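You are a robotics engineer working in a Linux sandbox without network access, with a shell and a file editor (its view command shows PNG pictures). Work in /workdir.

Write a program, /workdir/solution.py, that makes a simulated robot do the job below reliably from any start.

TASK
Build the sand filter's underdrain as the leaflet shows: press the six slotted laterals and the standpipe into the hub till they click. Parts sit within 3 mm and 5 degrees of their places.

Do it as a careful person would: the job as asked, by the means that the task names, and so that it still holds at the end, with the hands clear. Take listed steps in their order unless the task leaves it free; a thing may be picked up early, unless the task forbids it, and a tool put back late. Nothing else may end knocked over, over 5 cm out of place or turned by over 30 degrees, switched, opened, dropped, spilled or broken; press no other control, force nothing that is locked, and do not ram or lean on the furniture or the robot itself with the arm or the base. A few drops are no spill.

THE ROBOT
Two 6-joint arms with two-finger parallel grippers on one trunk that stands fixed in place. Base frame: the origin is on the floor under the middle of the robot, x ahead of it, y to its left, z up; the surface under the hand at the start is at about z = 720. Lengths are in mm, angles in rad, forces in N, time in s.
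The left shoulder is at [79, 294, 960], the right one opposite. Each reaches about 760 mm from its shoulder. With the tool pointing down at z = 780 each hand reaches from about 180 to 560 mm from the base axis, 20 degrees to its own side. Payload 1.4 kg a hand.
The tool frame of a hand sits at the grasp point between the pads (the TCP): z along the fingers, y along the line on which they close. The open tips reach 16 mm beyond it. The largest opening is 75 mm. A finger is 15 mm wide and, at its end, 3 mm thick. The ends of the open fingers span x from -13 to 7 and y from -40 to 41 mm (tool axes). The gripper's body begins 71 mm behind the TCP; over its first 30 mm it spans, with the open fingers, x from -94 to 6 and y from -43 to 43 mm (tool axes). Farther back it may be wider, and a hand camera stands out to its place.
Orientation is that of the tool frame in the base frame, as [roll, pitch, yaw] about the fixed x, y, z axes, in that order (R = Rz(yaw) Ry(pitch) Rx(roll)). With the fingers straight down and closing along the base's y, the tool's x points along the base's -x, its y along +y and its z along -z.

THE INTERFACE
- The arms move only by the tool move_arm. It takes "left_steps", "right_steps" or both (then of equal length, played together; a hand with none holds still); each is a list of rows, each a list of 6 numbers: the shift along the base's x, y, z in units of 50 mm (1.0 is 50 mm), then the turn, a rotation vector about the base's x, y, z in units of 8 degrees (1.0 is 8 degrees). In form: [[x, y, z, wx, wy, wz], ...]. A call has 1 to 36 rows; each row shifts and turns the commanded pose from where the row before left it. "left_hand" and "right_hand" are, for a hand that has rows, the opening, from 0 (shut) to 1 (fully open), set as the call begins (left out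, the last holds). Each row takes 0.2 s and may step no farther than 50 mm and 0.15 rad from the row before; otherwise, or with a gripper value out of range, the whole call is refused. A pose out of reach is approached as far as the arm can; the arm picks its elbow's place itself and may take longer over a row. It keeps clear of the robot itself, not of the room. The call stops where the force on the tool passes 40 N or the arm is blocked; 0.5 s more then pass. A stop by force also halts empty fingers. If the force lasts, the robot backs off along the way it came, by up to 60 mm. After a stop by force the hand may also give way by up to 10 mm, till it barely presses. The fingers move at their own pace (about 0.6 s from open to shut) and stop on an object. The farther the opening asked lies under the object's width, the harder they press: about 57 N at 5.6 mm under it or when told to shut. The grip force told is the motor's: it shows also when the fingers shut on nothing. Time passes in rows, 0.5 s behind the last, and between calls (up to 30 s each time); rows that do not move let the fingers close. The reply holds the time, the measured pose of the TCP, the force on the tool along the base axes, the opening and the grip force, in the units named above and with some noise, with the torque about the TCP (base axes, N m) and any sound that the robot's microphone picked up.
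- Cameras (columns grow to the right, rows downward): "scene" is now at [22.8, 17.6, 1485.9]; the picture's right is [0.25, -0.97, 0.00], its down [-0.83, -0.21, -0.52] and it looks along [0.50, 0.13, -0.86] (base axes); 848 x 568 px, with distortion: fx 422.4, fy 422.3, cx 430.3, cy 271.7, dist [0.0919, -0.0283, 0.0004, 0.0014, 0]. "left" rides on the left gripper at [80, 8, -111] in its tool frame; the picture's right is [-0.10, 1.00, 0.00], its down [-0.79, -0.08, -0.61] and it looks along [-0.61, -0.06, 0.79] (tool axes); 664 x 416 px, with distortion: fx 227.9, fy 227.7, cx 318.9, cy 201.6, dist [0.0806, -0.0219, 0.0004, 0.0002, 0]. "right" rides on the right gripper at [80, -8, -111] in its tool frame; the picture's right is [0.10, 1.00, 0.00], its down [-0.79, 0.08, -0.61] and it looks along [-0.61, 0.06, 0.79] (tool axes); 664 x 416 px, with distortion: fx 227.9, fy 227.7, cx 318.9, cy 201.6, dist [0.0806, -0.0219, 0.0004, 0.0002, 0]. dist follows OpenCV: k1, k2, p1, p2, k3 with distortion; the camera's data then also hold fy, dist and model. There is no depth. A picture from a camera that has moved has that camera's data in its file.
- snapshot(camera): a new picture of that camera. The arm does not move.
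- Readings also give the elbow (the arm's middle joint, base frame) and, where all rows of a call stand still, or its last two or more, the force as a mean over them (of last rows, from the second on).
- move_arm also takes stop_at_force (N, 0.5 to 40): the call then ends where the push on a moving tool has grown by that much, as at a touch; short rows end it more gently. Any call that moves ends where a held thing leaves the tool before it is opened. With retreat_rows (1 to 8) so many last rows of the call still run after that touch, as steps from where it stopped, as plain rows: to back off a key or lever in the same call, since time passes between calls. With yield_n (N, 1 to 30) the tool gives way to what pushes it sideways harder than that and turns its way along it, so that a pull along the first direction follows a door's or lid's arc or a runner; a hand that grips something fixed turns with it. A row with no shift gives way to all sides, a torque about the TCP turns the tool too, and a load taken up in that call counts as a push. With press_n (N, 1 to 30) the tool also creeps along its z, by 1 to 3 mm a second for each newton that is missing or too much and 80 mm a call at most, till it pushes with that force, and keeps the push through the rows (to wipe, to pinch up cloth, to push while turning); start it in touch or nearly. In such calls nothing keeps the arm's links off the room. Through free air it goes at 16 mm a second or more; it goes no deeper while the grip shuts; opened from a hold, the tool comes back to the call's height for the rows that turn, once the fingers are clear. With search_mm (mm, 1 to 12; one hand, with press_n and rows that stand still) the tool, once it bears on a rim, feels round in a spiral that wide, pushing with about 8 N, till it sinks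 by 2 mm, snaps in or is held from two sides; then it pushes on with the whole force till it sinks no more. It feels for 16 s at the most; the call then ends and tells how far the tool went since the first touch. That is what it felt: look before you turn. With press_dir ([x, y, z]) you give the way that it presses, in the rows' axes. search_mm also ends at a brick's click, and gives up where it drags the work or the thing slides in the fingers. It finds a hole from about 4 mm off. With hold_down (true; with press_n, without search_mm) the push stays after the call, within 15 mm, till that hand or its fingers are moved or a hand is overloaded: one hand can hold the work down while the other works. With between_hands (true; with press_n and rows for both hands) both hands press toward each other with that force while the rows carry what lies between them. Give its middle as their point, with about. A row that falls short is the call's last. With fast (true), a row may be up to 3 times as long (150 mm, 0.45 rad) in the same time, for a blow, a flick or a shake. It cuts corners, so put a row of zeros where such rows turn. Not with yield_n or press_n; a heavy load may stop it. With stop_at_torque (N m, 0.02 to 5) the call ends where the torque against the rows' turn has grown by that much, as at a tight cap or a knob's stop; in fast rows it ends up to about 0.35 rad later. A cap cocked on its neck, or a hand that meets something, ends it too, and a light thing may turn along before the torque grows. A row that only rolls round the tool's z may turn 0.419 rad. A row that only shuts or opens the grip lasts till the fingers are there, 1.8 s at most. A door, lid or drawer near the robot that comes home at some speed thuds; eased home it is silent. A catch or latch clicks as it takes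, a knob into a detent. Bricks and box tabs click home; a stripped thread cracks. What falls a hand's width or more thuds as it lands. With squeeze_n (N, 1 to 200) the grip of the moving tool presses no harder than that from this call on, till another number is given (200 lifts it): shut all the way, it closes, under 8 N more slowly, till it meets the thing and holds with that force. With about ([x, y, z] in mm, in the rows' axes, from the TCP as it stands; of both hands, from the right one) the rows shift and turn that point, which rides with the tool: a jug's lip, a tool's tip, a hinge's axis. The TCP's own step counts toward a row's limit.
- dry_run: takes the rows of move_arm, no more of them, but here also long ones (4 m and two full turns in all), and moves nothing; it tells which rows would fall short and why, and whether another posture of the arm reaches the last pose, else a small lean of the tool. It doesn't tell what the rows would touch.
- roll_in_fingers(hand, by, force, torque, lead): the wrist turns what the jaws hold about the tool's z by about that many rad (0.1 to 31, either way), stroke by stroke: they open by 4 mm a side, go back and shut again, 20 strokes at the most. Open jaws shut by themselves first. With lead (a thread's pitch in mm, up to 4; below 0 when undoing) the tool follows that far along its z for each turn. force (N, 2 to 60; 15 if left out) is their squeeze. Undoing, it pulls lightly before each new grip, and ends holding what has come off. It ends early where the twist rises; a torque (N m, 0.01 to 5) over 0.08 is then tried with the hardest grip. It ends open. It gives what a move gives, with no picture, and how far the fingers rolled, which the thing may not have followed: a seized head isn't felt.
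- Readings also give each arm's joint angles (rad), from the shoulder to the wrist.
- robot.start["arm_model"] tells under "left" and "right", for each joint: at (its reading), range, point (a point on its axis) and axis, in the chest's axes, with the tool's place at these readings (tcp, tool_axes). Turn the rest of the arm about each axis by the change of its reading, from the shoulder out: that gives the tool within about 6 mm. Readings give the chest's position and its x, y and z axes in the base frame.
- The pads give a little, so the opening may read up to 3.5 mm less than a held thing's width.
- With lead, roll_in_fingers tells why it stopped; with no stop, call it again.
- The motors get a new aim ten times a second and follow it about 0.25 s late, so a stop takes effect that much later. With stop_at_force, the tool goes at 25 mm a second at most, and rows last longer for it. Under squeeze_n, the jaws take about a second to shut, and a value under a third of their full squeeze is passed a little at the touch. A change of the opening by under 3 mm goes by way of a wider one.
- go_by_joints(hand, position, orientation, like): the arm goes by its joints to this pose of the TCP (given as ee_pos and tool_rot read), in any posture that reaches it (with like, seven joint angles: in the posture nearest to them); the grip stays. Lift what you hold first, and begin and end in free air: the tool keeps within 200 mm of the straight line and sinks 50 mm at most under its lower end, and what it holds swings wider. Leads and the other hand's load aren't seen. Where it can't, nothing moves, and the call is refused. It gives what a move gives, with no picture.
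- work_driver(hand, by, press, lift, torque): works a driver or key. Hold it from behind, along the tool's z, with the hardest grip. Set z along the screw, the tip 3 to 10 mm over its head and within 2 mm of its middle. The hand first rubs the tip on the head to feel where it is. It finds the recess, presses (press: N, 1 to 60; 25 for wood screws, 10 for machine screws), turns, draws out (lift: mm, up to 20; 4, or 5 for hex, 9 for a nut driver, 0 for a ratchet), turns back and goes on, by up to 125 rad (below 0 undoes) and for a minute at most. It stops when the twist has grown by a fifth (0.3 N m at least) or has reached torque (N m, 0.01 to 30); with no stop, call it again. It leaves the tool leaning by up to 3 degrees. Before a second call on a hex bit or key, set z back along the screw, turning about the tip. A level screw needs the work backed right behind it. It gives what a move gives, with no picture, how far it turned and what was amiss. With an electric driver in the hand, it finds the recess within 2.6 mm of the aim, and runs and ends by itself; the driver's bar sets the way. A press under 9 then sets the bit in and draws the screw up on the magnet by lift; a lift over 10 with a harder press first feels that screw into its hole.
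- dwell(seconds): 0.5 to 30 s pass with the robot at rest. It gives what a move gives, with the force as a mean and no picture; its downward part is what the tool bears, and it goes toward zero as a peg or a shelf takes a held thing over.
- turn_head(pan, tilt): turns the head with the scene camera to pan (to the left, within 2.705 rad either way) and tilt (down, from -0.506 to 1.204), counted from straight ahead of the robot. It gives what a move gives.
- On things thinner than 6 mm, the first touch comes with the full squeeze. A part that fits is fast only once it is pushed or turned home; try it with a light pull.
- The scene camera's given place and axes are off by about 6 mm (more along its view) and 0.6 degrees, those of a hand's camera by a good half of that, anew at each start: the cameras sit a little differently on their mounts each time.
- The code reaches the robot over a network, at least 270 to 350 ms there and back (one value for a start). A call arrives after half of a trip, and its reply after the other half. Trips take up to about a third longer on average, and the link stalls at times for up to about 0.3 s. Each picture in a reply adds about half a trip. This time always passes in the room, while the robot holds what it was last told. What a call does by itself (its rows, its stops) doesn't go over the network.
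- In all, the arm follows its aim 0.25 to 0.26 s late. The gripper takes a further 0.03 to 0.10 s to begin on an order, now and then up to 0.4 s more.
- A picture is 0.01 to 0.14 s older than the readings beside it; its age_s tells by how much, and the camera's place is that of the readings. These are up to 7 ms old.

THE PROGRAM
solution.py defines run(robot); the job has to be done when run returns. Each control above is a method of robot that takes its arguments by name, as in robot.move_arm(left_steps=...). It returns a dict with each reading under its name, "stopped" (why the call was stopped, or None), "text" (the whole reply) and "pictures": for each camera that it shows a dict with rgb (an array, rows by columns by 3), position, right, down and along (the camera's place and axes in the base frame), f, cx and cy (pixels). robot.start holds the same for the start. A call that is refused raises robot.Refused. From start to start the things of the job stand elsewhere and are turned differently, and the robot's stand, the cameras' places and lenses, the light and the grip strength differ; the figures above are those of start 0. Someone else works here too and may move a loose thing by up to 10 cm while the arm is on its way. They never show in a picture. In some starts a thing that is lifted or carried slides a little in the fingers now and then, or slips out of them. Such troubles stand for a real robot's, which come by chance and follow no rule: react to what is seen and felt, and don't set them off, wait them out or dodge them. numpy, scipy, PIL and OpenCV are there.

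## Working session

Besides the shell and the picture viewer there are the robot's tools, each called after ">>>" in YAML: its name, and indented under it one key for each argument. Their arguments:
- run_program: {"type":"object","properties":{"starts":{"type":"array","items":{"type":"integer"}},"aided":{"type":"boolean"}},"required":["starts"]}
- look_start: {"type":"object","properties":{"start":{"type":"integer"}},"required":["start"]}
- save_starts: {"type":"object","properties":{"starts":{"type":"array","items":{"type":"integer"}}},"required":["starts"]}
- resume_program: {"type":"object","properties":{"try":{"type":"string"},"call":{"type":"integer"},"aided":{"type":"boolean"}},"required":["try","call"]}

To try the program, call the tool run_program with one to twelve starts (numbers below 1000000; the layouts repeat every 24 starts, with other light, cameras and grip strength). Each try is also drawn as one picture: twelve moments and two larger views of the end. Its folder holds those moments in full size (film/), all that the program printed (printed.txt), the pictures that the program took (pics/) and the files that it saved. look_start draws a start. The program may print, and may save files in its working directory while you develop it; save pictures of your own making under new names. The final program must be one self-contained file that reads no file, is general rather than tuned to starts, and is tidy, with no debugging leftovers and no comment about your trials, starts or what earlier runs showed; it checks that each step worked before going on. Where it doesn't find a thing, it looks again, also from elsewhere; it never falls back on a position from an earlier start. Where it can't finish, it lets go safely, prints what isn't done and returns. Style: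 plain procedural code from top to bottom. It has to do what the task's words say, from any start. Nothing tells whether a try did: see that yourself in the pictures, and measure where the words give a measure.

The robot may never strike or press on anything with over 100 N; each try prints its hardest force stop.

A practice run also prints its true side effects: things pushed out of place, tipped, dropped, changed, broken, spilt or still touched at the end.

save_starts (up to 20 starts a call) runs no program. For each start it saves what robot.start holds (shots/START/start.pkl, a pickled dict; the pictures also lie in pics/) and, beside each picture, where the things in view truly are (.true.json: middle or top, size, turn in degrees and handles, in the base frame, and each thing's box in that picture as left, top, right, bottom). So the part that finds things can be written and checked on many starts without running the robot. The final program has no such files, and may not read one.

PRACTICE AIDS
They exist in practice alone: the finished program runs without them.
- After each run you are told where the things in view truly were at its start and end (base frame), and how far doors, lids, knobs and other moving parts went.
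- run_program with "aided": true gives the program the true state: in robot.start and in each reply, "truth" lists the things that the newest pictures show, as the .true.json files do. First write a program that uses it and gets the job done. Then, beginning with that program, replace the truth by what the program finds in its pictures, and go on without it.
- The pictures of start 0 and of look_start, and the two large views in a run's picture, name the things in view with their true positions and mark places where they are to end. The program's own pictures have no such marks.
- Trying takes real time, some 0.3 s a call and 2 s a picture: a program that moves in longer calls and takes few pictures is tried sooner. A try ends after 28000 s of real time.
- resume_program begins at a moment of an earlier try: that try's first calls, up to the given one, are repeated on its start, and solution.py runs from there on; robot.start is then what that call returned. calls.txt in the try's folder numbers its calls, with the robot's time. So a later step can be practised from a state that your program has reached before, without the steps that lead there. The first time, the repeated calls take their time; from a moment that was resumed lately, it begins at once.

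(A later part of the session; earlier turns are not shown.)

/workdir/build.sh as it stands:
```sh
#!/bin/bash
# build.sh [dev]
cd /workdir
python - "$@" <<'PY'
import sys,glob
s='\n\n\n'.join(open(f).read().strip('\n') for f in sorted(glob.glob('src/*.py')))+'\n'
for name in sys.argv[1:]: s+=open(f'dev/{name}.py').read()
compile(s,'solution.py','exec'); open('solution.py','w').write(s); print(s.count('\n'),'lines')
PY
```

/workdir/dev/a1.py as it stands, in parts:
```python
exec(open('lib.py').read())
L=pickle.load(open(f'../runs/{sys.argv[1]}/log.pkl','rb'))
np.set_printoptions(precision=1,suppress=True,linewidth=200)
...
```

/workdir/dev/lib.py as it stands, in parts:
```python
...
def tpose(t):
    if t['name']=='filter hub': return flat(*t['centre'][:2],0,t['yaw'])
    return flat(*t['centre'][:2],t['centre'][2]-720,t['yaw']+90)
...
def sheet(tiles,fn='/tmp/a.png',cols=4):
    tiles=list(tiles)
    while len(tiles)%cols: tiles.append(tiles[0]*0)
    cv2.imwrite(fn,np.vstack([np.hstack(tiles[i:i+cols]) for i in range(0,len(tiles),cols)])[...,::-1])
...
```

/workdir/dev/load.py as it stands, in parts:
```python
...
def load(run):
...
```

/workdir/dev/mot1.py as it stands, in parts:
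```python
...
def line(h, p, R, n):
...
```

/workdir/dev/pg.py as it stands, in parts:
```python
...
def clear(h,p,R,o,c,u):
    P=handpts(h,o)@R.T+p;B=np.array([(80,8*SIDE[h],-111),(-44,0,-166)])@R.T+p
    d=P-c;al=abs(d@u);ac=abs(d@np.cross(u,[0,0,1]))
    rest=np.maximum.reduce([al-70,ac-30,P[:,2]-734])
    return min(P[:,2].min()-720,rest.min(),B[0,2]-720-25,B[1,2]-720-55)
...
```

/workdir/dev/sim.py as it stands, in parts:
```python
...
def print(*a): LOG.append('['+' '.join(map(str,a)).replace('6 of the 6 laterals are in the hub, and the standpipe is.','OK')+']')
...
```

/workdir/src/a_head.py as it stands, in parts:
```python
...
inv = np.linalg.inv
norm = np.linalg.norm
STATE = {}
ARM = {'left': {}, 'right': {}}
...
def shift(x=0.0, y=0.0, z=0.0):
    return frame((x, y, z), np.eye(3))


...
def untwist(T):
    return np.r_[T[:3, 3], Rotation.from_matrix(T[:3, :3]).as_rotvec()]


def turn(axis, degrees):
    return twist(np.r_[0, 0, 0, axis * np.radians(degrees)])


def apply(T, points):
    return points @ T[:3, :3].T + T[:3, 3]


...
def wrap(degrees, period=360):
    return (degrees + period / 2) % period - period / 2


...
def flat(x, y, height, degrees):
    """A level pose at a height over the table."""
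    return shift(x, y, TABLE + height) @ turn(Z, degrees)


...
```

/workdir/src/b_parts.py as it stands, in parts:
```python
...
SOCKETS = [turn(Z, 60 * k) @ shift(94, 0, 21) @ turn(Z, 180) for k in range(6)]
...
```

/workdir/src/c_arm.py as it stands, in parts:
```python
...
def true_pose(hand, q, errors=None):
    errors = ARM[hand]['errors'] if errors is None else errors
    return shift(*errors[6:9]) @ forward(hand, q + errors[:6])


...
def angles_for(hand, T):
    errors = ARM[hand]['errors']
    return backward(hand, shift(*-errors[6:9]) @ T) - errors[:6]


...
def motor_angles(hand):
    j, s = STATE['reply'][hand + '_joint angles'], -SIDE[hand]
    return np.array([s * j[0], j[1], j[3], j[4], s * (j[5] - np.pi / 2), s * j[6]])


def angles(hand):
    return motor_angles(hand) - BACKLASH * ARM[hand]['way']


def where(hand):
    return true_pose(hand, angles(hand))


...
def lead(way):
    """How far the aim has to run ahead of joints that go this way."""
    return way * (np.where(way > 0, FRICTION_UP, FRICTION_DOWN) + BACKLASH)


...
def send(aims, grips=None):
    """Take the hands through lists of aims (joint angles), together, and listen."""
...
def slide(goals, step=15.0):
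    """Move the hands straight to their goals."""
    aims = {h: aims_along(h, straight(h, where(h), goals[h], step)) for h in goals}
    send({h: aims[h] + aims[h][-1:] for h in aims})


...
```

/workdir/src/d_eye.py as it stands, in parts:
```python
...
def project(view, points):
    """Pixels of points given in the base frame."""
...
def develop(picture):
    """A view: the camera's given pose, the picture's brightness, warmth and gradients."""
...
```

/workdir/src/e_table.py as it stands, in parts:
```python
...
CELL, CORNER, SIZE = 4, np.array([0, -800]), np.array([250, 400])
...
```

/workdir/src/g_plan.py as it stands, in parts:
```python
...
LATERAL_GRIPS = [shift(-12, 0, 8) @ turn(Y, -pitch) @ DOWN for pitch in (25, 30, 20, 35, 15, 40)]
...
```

```bash
cd /workdir; cat > dev/x1.py <<'EOF'


def _run(robot):
    STATE.clear()
    STATE.update(robot=robot, reply=robot.start, clicks=0, things=[], rests=[], clutter=np.zeros(SIZE, np.float32))
    for hand in ARM:
        ARM[hand].update(errors=np.zeros(15), way=np.zeros(6), aim=motor_angles(hand), held=None, home=None, calibrated=False, adrift=False)
    hub = flat(400, 30, 110, 90 + 15)
    goals = {'left': hub @ SOCKETS[0] @ shift(-30) @ LATERAL_GRIPS[0], 'right': hub @ SOCKETS[3] @ shift(-30) @ LATERAL_GRIPS[0]}
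    slide(goals)
    base = {h: angles_for(h, goals[h]) for h in ARM}
    def show(tag):
        print(tag, *[f"{h[0]} aim {((ARM[h]['aim'] - base[h]) * 1e3).round().astype(int)} q {((motor_angles(h) - base[h]) * 1e3).round().astype(int)}" for h in ARM], STATE['reply']['right_wrist_force'])
    print(base)
    for d in [*range(0, 60, 4), *range(60, -60, -4), *range(-60, 61, 4)]:
        send({h: [base[h] + d * 1e-3] for h in ARM}); show(f'{d:4d}')
    for i in range(3):
        send({h: [ARM[h]['aim']] * 10 for h in ARM}); show('wait')
    s = np.array([1, 1, -1, 1, 1, 1])
    for d in [*range(60, -60, -4), *range(-60, 61, 4)]:
        send({h: [base[h] + d * 1e-3 * s] for h in ARM}); show(f'{d:4d}')
    for rep in range(3):
        for per in (1, 2):
            amp = np.array([14, 40, 34, 26, 26, 22]) * 1e-3
            n = 36 // per
            send({h: [base[h] + amp * (1 - 0.7 * i / n) * (-1) ** (i + rep) * (i < n - 1) for i in range(n) for _ in range(per)] for h in ARM}); show(f'dith{per}')
            send({h: [base[h] + 0.06 * (-1) ** rep * s] * 3 for h in ARM}); show('off  ')
EOF
./build.sh hook x1
```

```text
1238 lines
```

>>> run_program:
  starts: [0]
  aided: true

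```text
start 0: the program ran to its end; ended at 253 s after 159 calls; force stops 0; side effects: none; picture: runs/012_start0/film.png
truly, at the start (base frame, mm): filter hub middle [450.0, 59.0, 749.0], turned 86.0 degrees; slotted lateral middle [619.0, 493.0, 734.0], turned -97.0 degrees; slotted lateral middle [458.0, 424.0, 734.0], turned -104.0 degrees; slotted lateral middle [414.0, 254.0, 734.0], turned -105.0 degrees; slotted lateral middle [511.0, -34.0, 734.0], turned -86.0 degrees; slotted lateral middle [485.0, -143.0, 734.0], turned -94.0 degrees; slotted lateral middle [507.0, -233.0, 734.0], turned -109.0 degrees; standpipe middle [628.0, -153.0, 748.0], turned -3.0 degrees; pipe rest middle [630.0, -154.0, 727.0], turned -93.0 degrees
truly, at the end (base frame, mm): filter hub middle [450.0, 59.0, 749.0], turned 86.0 degrees; slotted lateral middle [619.0, 493.0, 734.0], turned -97.0 degrees; slotted lateral middle [458.0, 424.0, 734.0], turned -104.0 degrees; slotted lateral middle [414.0, 254.0, 734.0], turned -105.0 degrees; slotted lateral middle [511.0, -34.0, 734.0], turned -86.0 degrees; slotted lateral middle [485.0, -143.0, 734.0], turned -94.0 degrees; slotted lateral middle [507.0, -233.0, 734.0], turned -109.0 degrees; standpipe middle [628.0, -153.0, 748.0], turned -3.0 degrees; pipe rest middle [630.0, -154.0, 727.0], turned -93.0 degrees; leaflet middle [805.0, 173.0, 853.0], turned -98.0 degrees
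 -17  25  12  21] r aim [ 36  36 -36  36  36  36] q [29 10 -8 21 21 22] [-6.1, -3.9, 0.1]
  40 l aim [ 40  40 -40  40  40  40] q [ 35  19 -19  27  22  26] r aim [ 40  40 -40  40  40  40] q [ 31  15 -15  25  24  29] [-5.9, -3.2, 0.4]
  44 l aim [ 44  44 -44  44  44  44] q [ 37  21 -19  27  24  28] r aim [ 44  44 -44  44  44  44] q [ 36  19 -17  28  28  34] [-7.1, -3.0, -0.7]
  48 l aim [ 48  48 -48  48  48  48] q [ 42  26 -29  35  26  30] r aim [ 48  48 -48  48  48  48] q [ 43  24 -26  39  36  34] [-6.1, -3.6, -0.2]
  52 l aim [ 52  52 -52  52  52  52] q [ 44  35 -38  44  29  39] r aim [ 52  52 -52  52  52  52] q [ 45  26 -26  41  40  41] [-6.3, -3.0, -0.4]
  56 l aim [ 56  56 -56  56  56  56] q [ 53  35 -38  46  38  44] r aim [ 56  56 -56  56  56  56] q [ 47  29 -28  42  42  43] [-7.1, -3.2, -0.6]
  60 l aim [ 60  60 -60  60  60  60] q [ 53  42 -39  46  40  46] r aim [ 60  60 -60  60  60  60] q [ 55  34 -35  46  50  52] [-6.1, -2.7, -0.1]
dith1 l aim [0 0 0 0 0 0] q [ 0  1  4 -1  0  2] r aim [0 0 0 0 0 0] q [ 3  1  4 -3  1  1] [-0.8, -0.7, -0.4]
off   l aim [ 60  60 -60  60  60  60] q [ 56  42 -38  44  43  42] r aim [ 60  60 -60  60  60  60] q [ 59  43 -42  49  47  45] [-6.5, -2.4, -0.8]
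dith2 l aim [0 0 0 0 0 0] q [ 0  5  8 -3 -2  0] r aim [0 0 0 0 0 0] q [ 1 -1  7 -5  3  0] [-1.5, -0.2, -0.4]
off   l aim [ 60  60 -60  60  60  60] q [ 55  31 -34  42  38  42] r aim [ 60  60 -60  60  60  60] q [ 57  34 -29  46  47  45] [-6.3, -1.8, 0.1]
dith1 l aim [0 0 0 0 0 0] q [-1  5  6  0  0  2] r aim [0 0 0 0 0 0] q [-2  3 14 -8  3  0] [-0.4, 0.6, 0.3]
off   l aim [-60 -60  60 -60 -60 -60] q [-57 -46  57 -55 -47 -47] r aim [-60 -60  60 -60 -60 -60] q [-60 -32  54 -59 -42 -44] [6.5, 2.2, -0.8]
dith2 l aim [0 0 0 0 0 0] q [-1  1  4  0 -2  0] r aim [0 0 0 0 0 0] q [ -1   6   9 -10   3  -2] [-2.1, -0.9, -0.2]
off   l aim [-60 -60  60 -60 -60 -60] q [-55 -40  53 -48 -42 -42] r aim [-60 -60  60 -60 -60 -60] q [-55 -29  49 -57 -37 -41] [6.9, 2.3, -0.3]
dith1 l aim [0 0 0 0 0 0] q [ 0 -6 -1 -3 -5 -1] r aim [0 0 0 0 0 0] q [  1   3   7 -12   3  -4] [3.1, 0.6, 0.1]
off   l aim [ 60  60 -60  60  60  60] q [ 53  35 -36  44  38  39] r aim [ 60  60 -60  60  60  60] q [ 59  36 -26  34  49  45] [-6.4, -3.0, 0.1]
dith2 l aim [0 0 0 0 0 0] q [-1  1  6  2  0  0] r aim [0 0 0 0 0 0] q [  1   6  19 -12   3   0] [-4.4, -1.3, -1.0]
off   l aim [ 60  60 -60  60  60  60] q [ 53  38 -38  41  40  40] r aim [ 60  60 -60  60  60  60] q [ 59  39 -35  37  52  47] [-5.9, -3.1, -1.0]
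[159   253] END
```

```bash
cd /workdir/dev; cat > a2.py <<'EOF'
import re,numpy as np,cv2,sys
rows=[]
for l in open('../runs/012_start0/printed.txt'):
    m=re.match(r'\s*(-?\d+|wait) l aim \[(.*?)\] q \[(.*?)\] r aim \[(.*?)\] q \[(.*?)\]',l)
    if m: rows.append([np.array(x.split(),int) for x in m.groups()[1:]])
R=np.array(rows)
im=np.full((2*400,6*280,3),255,'uint8')
for a in range(2):
    for j in range(6):
        P=np.stack([R[:,2*a,j]*2+140+280*j,200+400*a-(R[:,2*a,j]-R[:,2*a+1,j])*4],1)
        for g in range(-40,41,10): cv2.line(im,(280*j+10,200+400*a-4*g),(280*j+270,200+400*a-4*g),(200,200,200) if g else (0,0,0))
        cv2.polylines(im,[P[:79].astype(np.int32)],False,(255,0,0));cv2.polylines(im,[P[79:].astype(np.int32)],False,(0,0,255))
cv2.imwrite('/tmp/a.png',im)
EOF
python a2.py; head -3 ../runs/012_start0/printed.txt; grep wait ../runs/012_start0/printed.txt
```

```text
{'left': array([-0.4,  0.2,  2.1,  0.6,  0.4,  0.9]), 'right': array([ 0.4,  0.6,  1.5,  1. , -0.4, -1.4])}
   0 l aim [0 0 0 0 0 0] q [ 2  0  8 -3  0  0] r aim [0 0 0 0 0 0] q [ 1 -2  2  4 -2  3] [-1.8, -0.3, 0.2]
   4 l aim [4 4 4 4 4 4] q [ 6  0  8 -3  0  0] r aim [4 4 4 4 4 4] q [ 3 -2  2  4  0  3] [-1.1, -0.4, -0.4]
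wait l aim [60 60 60 60 60 60] q [56 45 50 46 43 44] r aim [60 60 60 60 60 60] q [52 39 49 51 47 50] [-0.6, -0.9, 2.0]
wait l aim [60 60 60 60 60 60] q [56 45 50 46 43 44] r aim [60 60 60 60 60 60] q [53 39 49 51 47 50] [-0.2, -0.8, 1.9]
wait l aim [60 60 60 60 60 60] q [56 45 51 46 45 44] r aim [60 60 60 60 60 60] q [53 39 51 51 47 50] [-0.2, -1.1, 2.3]
```

View /tmp/a.png

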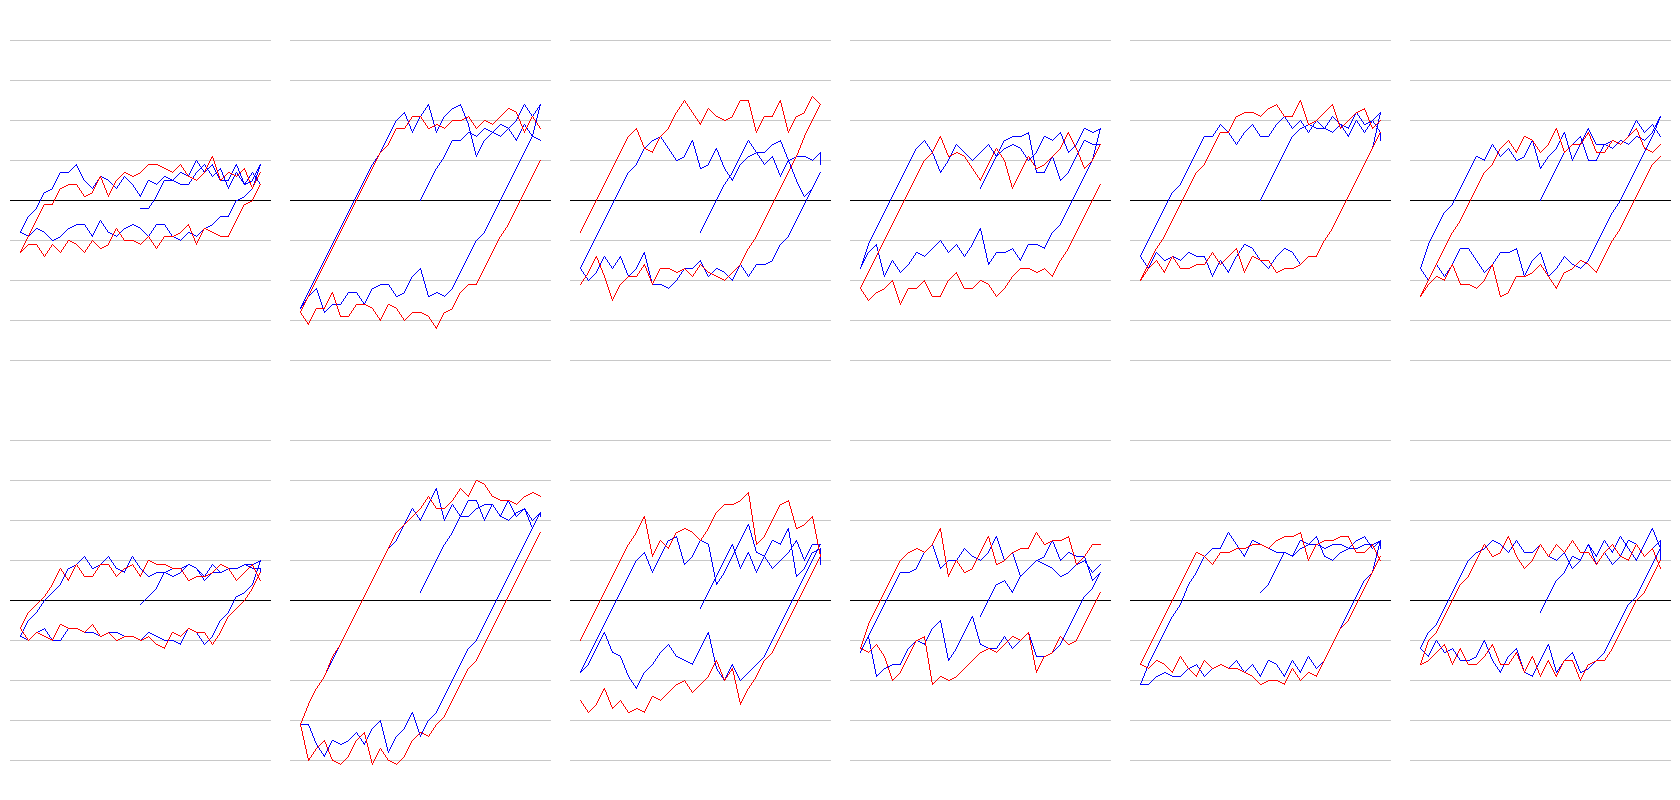

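```bash
cd /workdir/dev; cat > a3.py <<'EOF'
exec(open('lib.py').read())
L=pickle.load(open(f'../runs/{sys.argv[1]}/log.pkl','rb'))
np.set_printoptions(precision=1,suppress=True,linewidth=200)
for a,b in eval(sys.argv[2]):
  for n,(name,kw,r,arm) in enumerate(L['calls'],1):
    if a<=n<=b and r.get('truth'):
        T=r['truth'];T=T['things'] if isinstance(T,dict) else T
        hub=[t for t in T if t['name']=='filter hub']
        if not hub: print(n,'nohub');continue
        hub=hub[0];s=f"{n} hub {hub['centre']} {hub['yaw']} t{hub['tilt']}"
        for t in T:
            if t['name']=='slotted lateral' and norm(np.subtract(t['centre'],hub['centre']))<140:
                P=tpose(t);d=np.subtract(hub['centre'],t['centre']);k=round((t['yaw']+90-hub['yaw'])/60);ax=turn(Z,hub['yaw']+60*k)[:3,:3]
                s+=f" | {(-d@ax+[94,0,8])} y{wrap(t['yaw']+90-hub['yaw'],60):.0f} t{t['tilt']}"
        print(s,r.get('heard') or '')
  print()
EOF
python a3.py 011_start0 "[(113,122),(205,213),(347,355),(433,441)]"; grep -n "press\|snap\|draw\|thud\|pop" ../runs/011_start0/printed.txt | tail -22 | cut -c1-200
```

```text
113 hub [412.0, 59.0, 749.0] 74.0 t0 | [-21.5   0.2  -2. ] y0 t90 | [-20.8   1.4  -1. ] y0 t89 
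114 hub [412.0, 59.0, 749.0] 74.0 t0 | [-21.5   0.2  -2. ] y0 t90 | [-20.8   1.4  -1. ] y0 t89 
115 hub [411.0, 57.0, 749.0] 74.0 t0 | [-16.3  -3.5  -4. ] y1 t88 | [-12.3   0.7   3. ] y-2 t86 
116 hub [411.0, 57.0, 749.0] 74.0 t0 | [-16.3  -3.5  -4. ] y1 t87 | [-11.4   1.    3. ] y-2 t86 
117 hub [411.0, 57.0, 749.0] 74.0 t0 | [-16.3  -3.5  -4. ] y1 t87 | [-11.4   1.    3. ] y-2 t86 
118 hub [410.0, 53.0, 750.0] 74.0 t1 | [-15.3  -3.3  -4. ] y0 t88 | [-0.9  0.9  2. ] y-1 t88 snap
119 hub [410.0, 53.0, 750.0] 74.0 t1 | [-15.3  -3.3  -4. ] y0 t88 | [-0.9  0.9  2. ] y-1 t88 
120 hub [410.0, 53.0, 750.0] 74.0 t1 | [-15.6  -2.3  -4. ] y0 t88 | [-0.9  0.9  1. ] y-1 t89 
121 hub [405.0, 43.0, 749.0] 73.0 t0 | [-41.1  -2.6  -2. ] y1 t88 | [ 0.  -0.5  1. ] y0 t90 
122 hub [397.0, 16.0, 749.0] 73.0 t0 | [ 0.  -0.5  1. ] y0 t90 

205 hub [413.0, 61.0, 749.0] 74.0 t0 | [-20.6  -0.6   0. ] y0 t90 | [-0.9  0.9  0. ] y0 t90 | [-23.4   0.8   5. ] y0 t89 
206 hub [413.0, 61.0, 749.0] 74.0 t0 | [-20.6  -0.6   0. ] y0 t90 | [-0.9  0.9  0. ] y0 t90 | [-24.1  -1.4   1. ] y0 t89 
207 hub [413.0, 60.0, 749.0] 74.0 t0 | [-15.6   1.6  -5. ] y0 t87 | [-0.6 -0.1  0. ] y0 t90 | [-15.7   3.   -5. ] y-1 t88 
208 hub [413.0, 60.0, 749.0] 74.0 t0 | [-15.6   1.6  -5. ] y0 t87 | [-0.6 -0.1  0. ] y0 t90 | [-16.4   2.3  -5. ] y-1 t88 
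209 hub [414.0, 60.0, 749.0] 73.0 t0 | [-16.3  -1.   -5. ] y1 t87 | [-0.9 -0.8  0. ] y0 t90 | [-15.7   1.1  -5. ] y0 t88 
210 hub [414.0, 60.0, 749.0] 73.0 t0 | [-15.6  -1.7  -5. ] y1 t87 | [-0.9 -0.8  0. ] y0 t90 | [-15.7   1.1  -5. ] y0 t87 
211 hub [414.0, 60.0, 749.0] 73.0 t0 | [-15.6  -1.7  -5. ] y1 t87 | [-0.9 -0.8  0. ] y0 t90 | [-15.7   1.1  -5. ] y0 t87 
212 hub [414.0, 60.0, 749.0] 73.0 t0 | [-15.6  -1.7  -5. ] y1 t87 | [-0.9 -0.8  0. ] y0 t90 | [-15.7   1.1  -4. ] y0 t87 
213 hub [414.0, 60.0, 749.0] 73.0 t0 | [-0.9 -0.8  0. ] y0 t90 | [-42.6   0.2   0. ] y1 t87 

347 hub [414.0, 60.0, 749.0] 73.0 t0 | [-21.3  -0.5   0. ] y1 t90 | [-0.9 -0.8  0. ] y0 t90 | [-24.   -4.8   7. ] y1 t89 
348 hub [414.0, 60.0, 749.0] 73.0 t0 | [-21.3  -0.5   0. ] y1 t90 | [-0.9 -0.8  0. ] y0 t90 | [-22.7  -0.5   2. ] y1 t90 
349 hub [418.0, 56.0, 749.0] 72.0 t0 | [-12.8  -2.1   0. ] y2 t89 | [-0.2 -1.2  0. ] y0 t90 | [-16.5   1.3  -4. ] y1 t87 
350 hub [419.0, 56.0, 749.0] 72.0 t0 | [-13.5  -2.8  -1. ] y2 t89 | [-0.6 -0.2  0. ] y0 t90 | [-15.9   2.   -4. ] y1 t87 
351 hub [419.0, 56.0, 749.0] 72.0 t0 | [-13.5  -2.8  -1. ] y2 t89 | [-0.6 -0.2  0. ] y0 t90 | [-15.9   2.   -4. ] y1 t87 
352 hub [414.0, 61.0, 749.0] 74.0 t0 | [-0.1  0.5  0. ] y0 t90 | [-0.9  0.9  0. ] y0 t90 | [-15.7   4.5  -3. ] y-1 t88 snap
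353 hub [414.0, 61.0, 749.0] 74.0 t0 | [-0.1  0.5  0. ] y0 t91 | [-0.6 -0.1  1. ] y0 t90 | [-15.7   4.5  -3. ] y-1 t88 
354 hub [414.0, 61.0, 749.0] 74.0 t1 | [-0.1  0.5  0. ] y0 t91 | [-0.6 -0.1  1. ] y0 t90 | [-16.4   3.7  -3. ] y-1 t88 
355 hub [403.0, 72.0, 749.0] 74.0 t0 | [-0.1  0.5  0. ] y0 t90 | [-44.3   7.1  -7. ] y3 t90 | [0.3 0.2 1. ] y0 t90 | [-44.   4.   0.] y-1 t88 

433 hub [412.0, 58.0, 749.0] 54.0 t0 | [-0.4 -0.6  0. ] y0 t90 | [ 0.2 -0.2  0. ] y0 t90 | [-22.2  -5.2   4. ] y1 t90 
434 hub [412.0, 58.0, 749.0] 54.0 t0 | [-0.4 -0.6  0. ] y0 t90 | [ 0.2 -0.2  0. ] y0 t90 | [-22.2  -5.2   4. ] y1 t90 
435 hub [414.0, 56.0, 749.0] 54.0 t0 | [-0.4 -0.6  0. ] y1 t90 | [-0.6 -0.8  0. ] y0 t90 | [ 0.1 -2.   1. ] y1 t89 snap
436 hub [414.0, 56.0, 749.0] 55.0 t0 | [-0.4  1.   0. ] y0 t90 | [0.2 1.5 0. ] y0 t90 | [ 0.1 -0.3  1. ] y0 t89 
437 hub [414.0, 56.0, 749.0] 55.0 t0 | [-0.4  1.   0. ] y0 t90 | [0.8 0.6 0. ] y0 t90 | [ 0.1 -0.3  1. ] y0 t89 
438 hub [414.0, 57.0, 749.0] 55.0 t0 | [0.5 0.6 0. ] y0 t90 | [-0.   0.1  0. ] y0 t90 | [-0.8  0.1  1. ] y0 t89 
439 hub [414.0, 57.0, 749.0] 55.0 t0 | [0.5 0.6 0. ] y0 t90 | [-0.   0.1  0. ] y0 t90 | [-0.8  0.1  1. ] y0 t89 
440 hub [414.0, 57.0, 749.0] 55.0 t0 | [0.5 0.6 0. ] y0 t90 | [-0.   0.1  0. ] y0 t90 | [-0.8  0.1  1. ] y0 t89 
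441 hub [412.0, 62.0, 749.0] 55.0 t0 | [ 0.1 -0.3  0. ] y0 t90 | [-0.9 -0.5  0. ] y0 t90 | [ 0.1 -0.3  0. ] y0 t90 

43:[114   294] press left [-22.5  -0.6  -0.8  -0.2   0.   -0.1] F[-1.7, -0.1, -0.4] right [-24.1   1.2  -1.5   0.2   0.3   0. ] F[-0.4, 0.4, 0.1]
44:[118   301]    heard snap
45:[120   305]   pressed 1 left [-9.3 -2.6 -1.5 -0.4  1.8  0.6] F[4.6, 2.7, -2.0] right [-8.5  1.   2.5  0.7  2.2 -0.8] F[-3.7, -6.4, 5.4]
46:[121   307]   draw_back 14 -> 27.3
47:[122   310]   draw_back 30 -> 60.8
73:[206   502] press left [-23.4  -0.6  -0.4  -0.1   0.1  -0. ] F[-1.1, 0.7, -0.9] right [-23.   -2.4   0.3  -0.3  -0.   -0. ] F[5.0, 3.5, -0.7]
74:[212   513]   pressed 0 left [-15.2  -0.5  -4.   -0.2   3.7   0.3] F[-4.3, 4.1, 4.5] right [-15.1   2.6  -4.9   0.    1.8  -1. ] F[4.9, -1.4, -2.1]
75:[213   515]   draw_back 30 -> 62.2
76:[215   517]    heard thud
114:[348   841] press left [-23.3  -0.7  -0.    0.   -0.2  -0.1] F[-0.5, -0.3, 0.6] right [-23.6   0.7   0.2   0.1   0.1  -0.1] F[2.1, 0.9, -0.2]
115:[352   847]    heard snap
116:[354   852]   pressed 1 left [-2.  -0.8 -0.5  0.2  1.2 -0. ] F[-2.9, 2.4, 5.7] right [-13.    2.6  -3.8  -0.2   2.1  -0.8] F[3.9, -1.3, -1.7]
117:[355   854]   draw_back 14 -> 29.5
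118:[356   856]   draw_back 30 -> 63.5
141:[434  1055] press left [ 0.3 -0.5 -0.3  0.1 -0.1 -0.5] F[-0.5, 0.7, 0.7] right [-22.9  -4.3   3.7  -0.7   0.   -0. ] F[-0.2, -0.1, 0.0]
142:[435  1055]    heard snap
143:[440  1066]   pressed 1 left [ 3.   1.  -0.4  0.   0.2  0. ] F[-3.0, 3.4, 1.5] right [-1.4 -2.4  0.  -0.2  0.3 -0.2] F[-3.7, -4.9, 0.6]
144:[441  1068]   draw_back 14 -> 5.8
180:[569  1393] press left [-22.5  -0.    0.7   0.1  -0.   -0.2] F[-0.3, -0.5, -0.4] right [-0.4 -0.3 -2.   0.2  0.3 -0.1] F[-1.4, -0.2, 0.2]
181:[571  1396]    heard snap
182:[575  1404]   pressed 1 left [ 0.9  0.7  1.2  0.3  0.2 -0. ] F[-4.1, 3.5, 2.9] right [ 1.6  0.5 -0.6  0.1  0.1  0. ] F[3.0, 1.2, -2.4]
183:[576  1406]   draw_back 14 -> 5.4
```

```bash
cd /workdir/dev; cat > a4.py <<'EOF'
exec(open('lib.py').read())
L=pickle.load(open(f'../runs/{sys.argv[1]}/log.pkl','rb'))
ns=eval(sys.argv[2]);tiles=[]
for a in L['looks']:
    if a['n'] in ns:
        rgb=a['pic']['rgb']
        if a['cam']=='scene':
            v=develop(a['pic']);c=project(v,np.array([[430,30,730.]]))[0].astype(int);im=cv2.resize(rgb[c[1]-85:c[1]+85,c[0]-150:c[0]+150],(600,340),interpolation=cv2.INTER_CUBIC)
        else: im=cv2.resize(rgb[::-1,::-1],(600,340))
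        im=im.copy();cv2.putText(im,str(a['n']),(5,20),0,.7,(255,0,0),2);tiles.append(im)
sheet(tiles,cols=3)
EOF
python a4.py 011_start0 "[133,151,223,266,374,397,190,198,187]"
```

```text
(no output)
```

View /tmp/a.png

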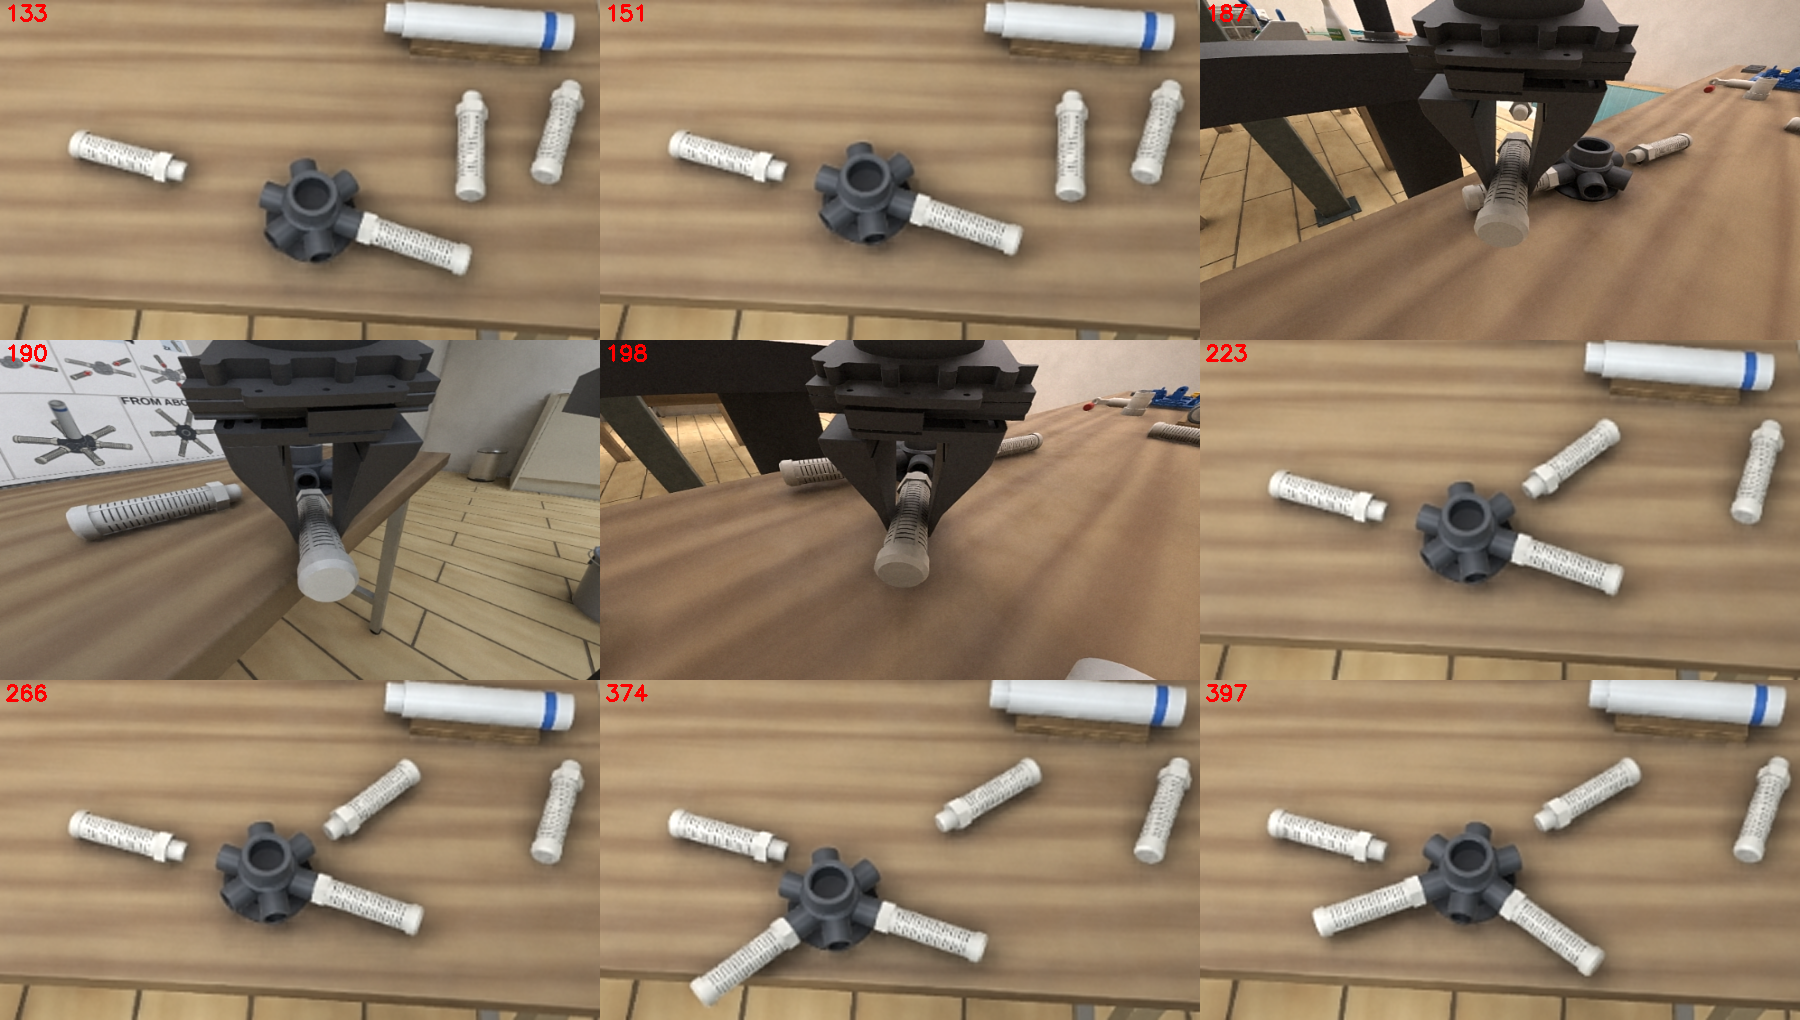

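```bash
cd /workdir; cat > dev/x2.py <<'EOF'


def _step(h, target, gain, frozen=False, tip=None):
    q, old = angles(h), ARM[h]['way']
    miss = target - q
    if frozen:
        f = lambda a: np.r_[apply(true_pose(h, a), tip), 60 * untwist(true_pose(h, a) @ inv(true_pose(h, q)))[3:]]
        J = np.array([(f(q + d) - f(q)) / 1e-4 for d in 1e-4 * np.eye(6)]).T
        keep = [0, 3, 4, 5]
        miss = np.zeros(6); miss[keep] = np.linalg.lstsq(J[:, keep], f(target) - f(q), rcond=None)[0]
    way = np.where(miss * old < -0.004, -old, old)
    way = np.where(way == 0, np.sign(miss), way)
    trail = ARM[h]['aim'] - q
    if gain < 1: trail = gain * trail + (1 - gain) * ARM[h].get('trail', trail)
    trail = np.where(way == old, trail, 0.7 * lead(way))
    ARM[h].update(way=way, trail=trail)
    return q + miss + trail
def _run(robot):
    STATE.clear()
    STATE.update(robot=robot, reply=robot.start, clicks=0, things=[], rests=[], clutter=np.zeros(SIZE, np.float32))
    for hand in ARM:
        ARM[hand].update(errors=np.zeros(15), way=np.zeros(6), aim=motor_angles(hand), held=None, home=None, calibrated=False, adrift=False)
    g = LATERAL_GRIPS[0]; tip = apply(inv(g), 60 * X); res = {}
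    for x, skew in itertools.product((360, 440), (-22, 0, 22)):
        hub = flat(x, 30, 60, 90 + skew)
        seats = {'left': hub @ SOCKETS[0] @ shift(-10), 'right': hub @ SOCKETS[3] @ shift(-10)}
        for name, depths, gain, nfro, rows in (('dead', (-42, -35, -28, -21, -14), 1, 0, 2), ('g.5', (-42, -35, -28, -21, -14), .5, 0, 2), ('slow', (-42, -35, -28, -21, -14), .5, 0, 5),
                                               ('froz', (-42, -33, -24, -19, -14), .5, 2, 2), ('cont', (-40, -14), .5, 0, 10)):
            slide({h: seats[h] @ shift(-70, 0, 30) @ g for h in ARM}); slide({h: seats[h] @ shift(-52) @ g for h in ARM}, 6)
            for h in ARM: ARM[h].pop('trail', None)
            for i, d in enumerate(depths):
                aims = {}
                for h in ARM:
                    a = _step(h, angles_for(h, seats[h] @ shift(d) @ g), gain, i >= len(depths) - nfro, tip)
                    aims[h] = [ARM[h]['aim'] + (a - ARM[h]['aim']) * (k + 1) / rows for k in range(rows)] + [a]
                send(aims)
                for h in ARM:
                    e = inv(seats[h] @ shift(d)) @ where(h) @ inv(g)
                    res.setdefault((name, i), []).append(np.r_[apply(e, 60 * X) - 60 * X, np.degrees(untwist(e)[3:])])
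    for k, v in res.items():
        v = np.array(v); print(k, 'mean', v.mean(0), 'sd', v.std(0), 'max', abs(v).max(0))
EOF
./build.sh hook x2
```

```text
1252 lines
```

>>> run_program:
  starts: [0]
  aided: true

```text
start 0: the program ran to its end; ended at 384 s after 192 calls; force stops 0; side effects: none; picture: runs/013_start0/film.png
truly, at the start (base frame, mm): filter hub middle [450.0, 59.0, 749.0], turned 86.0 degrees; slotted lateral middle [619.0, 493.0, 734.0], turned -97.0 degrees; slotted lateral middle [458.0, 424.0, 734.0], turned -104.0 degrees; slotted lateral middle [414.0, 254.0, 734.0], turned -105.0 degrees; slotted lateral middle [511.0, -34.0, 734.0], turned -86.0 degrees; slotted lateral middle [485.0, -143.0, 734.0], turned -94.0 degrees; slotted lateral middle [507.0, -233.0, 734.0], turned -109.0 degrees; standpipe middle [628.0, -153.0, 748.0], turned -3.0 degrees; pipe rest middle [630.0, -154.0, 727.0], turned -93.0 degrees
truly, at the end (base frame, mm): filter hub middle [450.0, 59.0, 749.0], turned 86.0 degrees; slotted lateral middle [619.0, 493.0, 734.0], turned -97.0 degrees; slotted lateral middle [458.0, 424.0, 734.0], turned -104.0 degrees; slotted lateral middle [414.0, 254.0, 734.0], turned -105.0 degrees; slotted lateral middle [511.0, -34.0, 734.0], turned -86.0 degrees; slotted lateral middle [485.0, -143.0, 734.0], turned -94.0 degrees; slotted lateral middle [507.0, -233.0, 734.0], turned -109.0 degrees; standpipe middle [628.0, -153.0, 748.0], turned -3.0 degrees; pipe rest middle [630.0, -154.0, 727.0], turned -93.0 degrees; leaflet middle [805.0, 173.0, 853.0], turned -98.0 degrees
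('dead', 0) mean [-0.2 -0.2 -1.6 -0.1  0.   0. ] sd [1.1 1.7 1.2 0.3 0.2 0.2] max [2.8 3.7 3.5 0.6 0.4 0.5]
('dead', 1) mean [-0.   0.4 -0.9  0.  -0.1  0. ] sd [0.9 1.3 1.4 0.3 0.2 0.1] max [2.1 2.5 3.6 0.9 0.3 0.2]
('dead', 2) mean [ 0.3  0.3 -0.1  0.1 -0.1 -0. ] sd [0.8 1.2 1.  0.2 0.1 0.2] max [2.  2.5 1.9 0.6 0.3 0.3]
('dead', 3) mean [-0.2 -0.1  0.1  0.  -0.  -0.1] sd [0.9 1.3 0.9 0.2 0.2 0.2] max [1.7 2.9 2.2 0.4 0.4 0.4]
('dead', 4) mean [ 0.1 -0.4 -0.  -0.1 -0.1  0. ] sd [1.2 1.1 0.9 0.2 0.2 0.2] max [2.4 2.2 1.8 0.6 0.4 0.3]
('g.5', 0) mean [ 0.1 -0.1 -1.  -0.  -0.1 -0.1] sd [1.1 1.8 1.5 0.3 0.2 0.2] max [2.4 3.5 3.6 0.5 0.4 0.3]
('g.5', 1) mean [-0.4 -0.1 -1.2 -0.1 -0.1 -0. ] sd [0.9 1.4 1.4 0.4 0.2 0.1] max [1.9 2.8 3.4 0.8 0.5 0.3]
('g.5', 2) mean [-0.2  0.2 -1.3 -0.   0.   0. ] sd [0.9 1.3 1.4 0.4 0.1 0.1] max [1.5 3.1 4.5 0.7 0.3 0.3]
('g.5', 3) mean [-0.1  0.2 -0.9  0.1  0.   0. ] sd [0.8 1.1 1.2 0.3 0.1 0.1] max [1.3 2.9 3.8 0.7 0.3 0.2]
('g.5', 4) mean [ 0.1  0.  -0.7  0.1  0.1 -0. ] sd [0.7 0.9 1.1 0.3 0.1 0.1] max [1.2 1.8 3.4 0.7 0.3 0.4]
('slow', 0) mean [-0.2 -0.6 -1.3 -0.1  0.  -0.1] sd [0.8 1.3 1.1 0.2 0.2 0.2] max [1.4 2.8 3.9 0.5 0.3 0.3]
('slow', 1) mean [-0.8 -0.1 -1.4 -0.2  0.1  0.1] sd [1.2 1.9 1.1 0.4 0.2 0.2] max [3.  3.2 3.3 0.7 0.4 0.4]
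('slow', 2) mean [-0.5  0.5 -0.7 -0.  -0.   0.1] sd [0.8 1.  1.2 0.3 0.2 0.1] max [2.4 2.4 2.9 0.8 0.3 0.3]
('slow', 3) mean [ 0.4  0.2 -0.7  0.  -0.1  0. ] sd [0.8 0.9 1.3 0.2 0.1 0.1] max [1.5 2.3 4.2 0.6 0.2 0.2]
('slow', 4) mean [ 0.   0.2 -0.2  0.  -0.  -0. ] sd [0.5 1.1 1.1 0.3 0.1 0.1] max [1.2 2.5 2.6 0.6 0.2 0.3]
('froz', 0) mean [-0.2 -0.5 -1.  -0.1 -0.1 -0. ] sd [1.  1.4 1.1 0.2 0.1 0.2] max [2.3 3.  2.9 0.4 0.3 0.3]
('froz', 1) mean [-0.5 -0.1 -1.4 -0.1 -0.1  0. ] sd [0.7 1.8 1.1 0.4 0.1 0.1] max [1.6 3.  3.1 0.8 0.3 0.2]
('froz', 2) mean [ 0.3  0.2 -0.9  0.1 -0.  -0.1] sd [1.  1.4 1.2 0.4 0.1 0.1] max [2.1 3.2 2.8 0.9 0.3 0.2]
('froz', 3) mean [ 0.  -0.3 -0.  -0.1 -0.3 -0.1] sd [0.7 1.  0.9 0.5 0.5 0.3] max [1.8 1.7 2.  0.7 1.1 0.7]
('froz', 4) mean [-0.2  0.3  0.1 -0.1 -0.3 -0.1] sd [1.1 0.6 1.  0.9 0.6 0.6] max [1.9 1.2 2.3 1.8 1.3 1.1]
('cont', 0) mean [-0.4  0.1 -1.8 -0.   0.  -0.1] sd [1.4 1.4 1.3 0.3 0.2 0.1] max [2.4 2.7 3.6 0.5 0.4 0.2]
('cont', 1) mean [-0.3 -0.1 -0.9  0.  -0.  -0. ] sd [0.8 1.2 1.8 0.3 0.2 0.1] max [1.3 2.2 4.2 0.7 0.3 0.3]
[192   384] END
```

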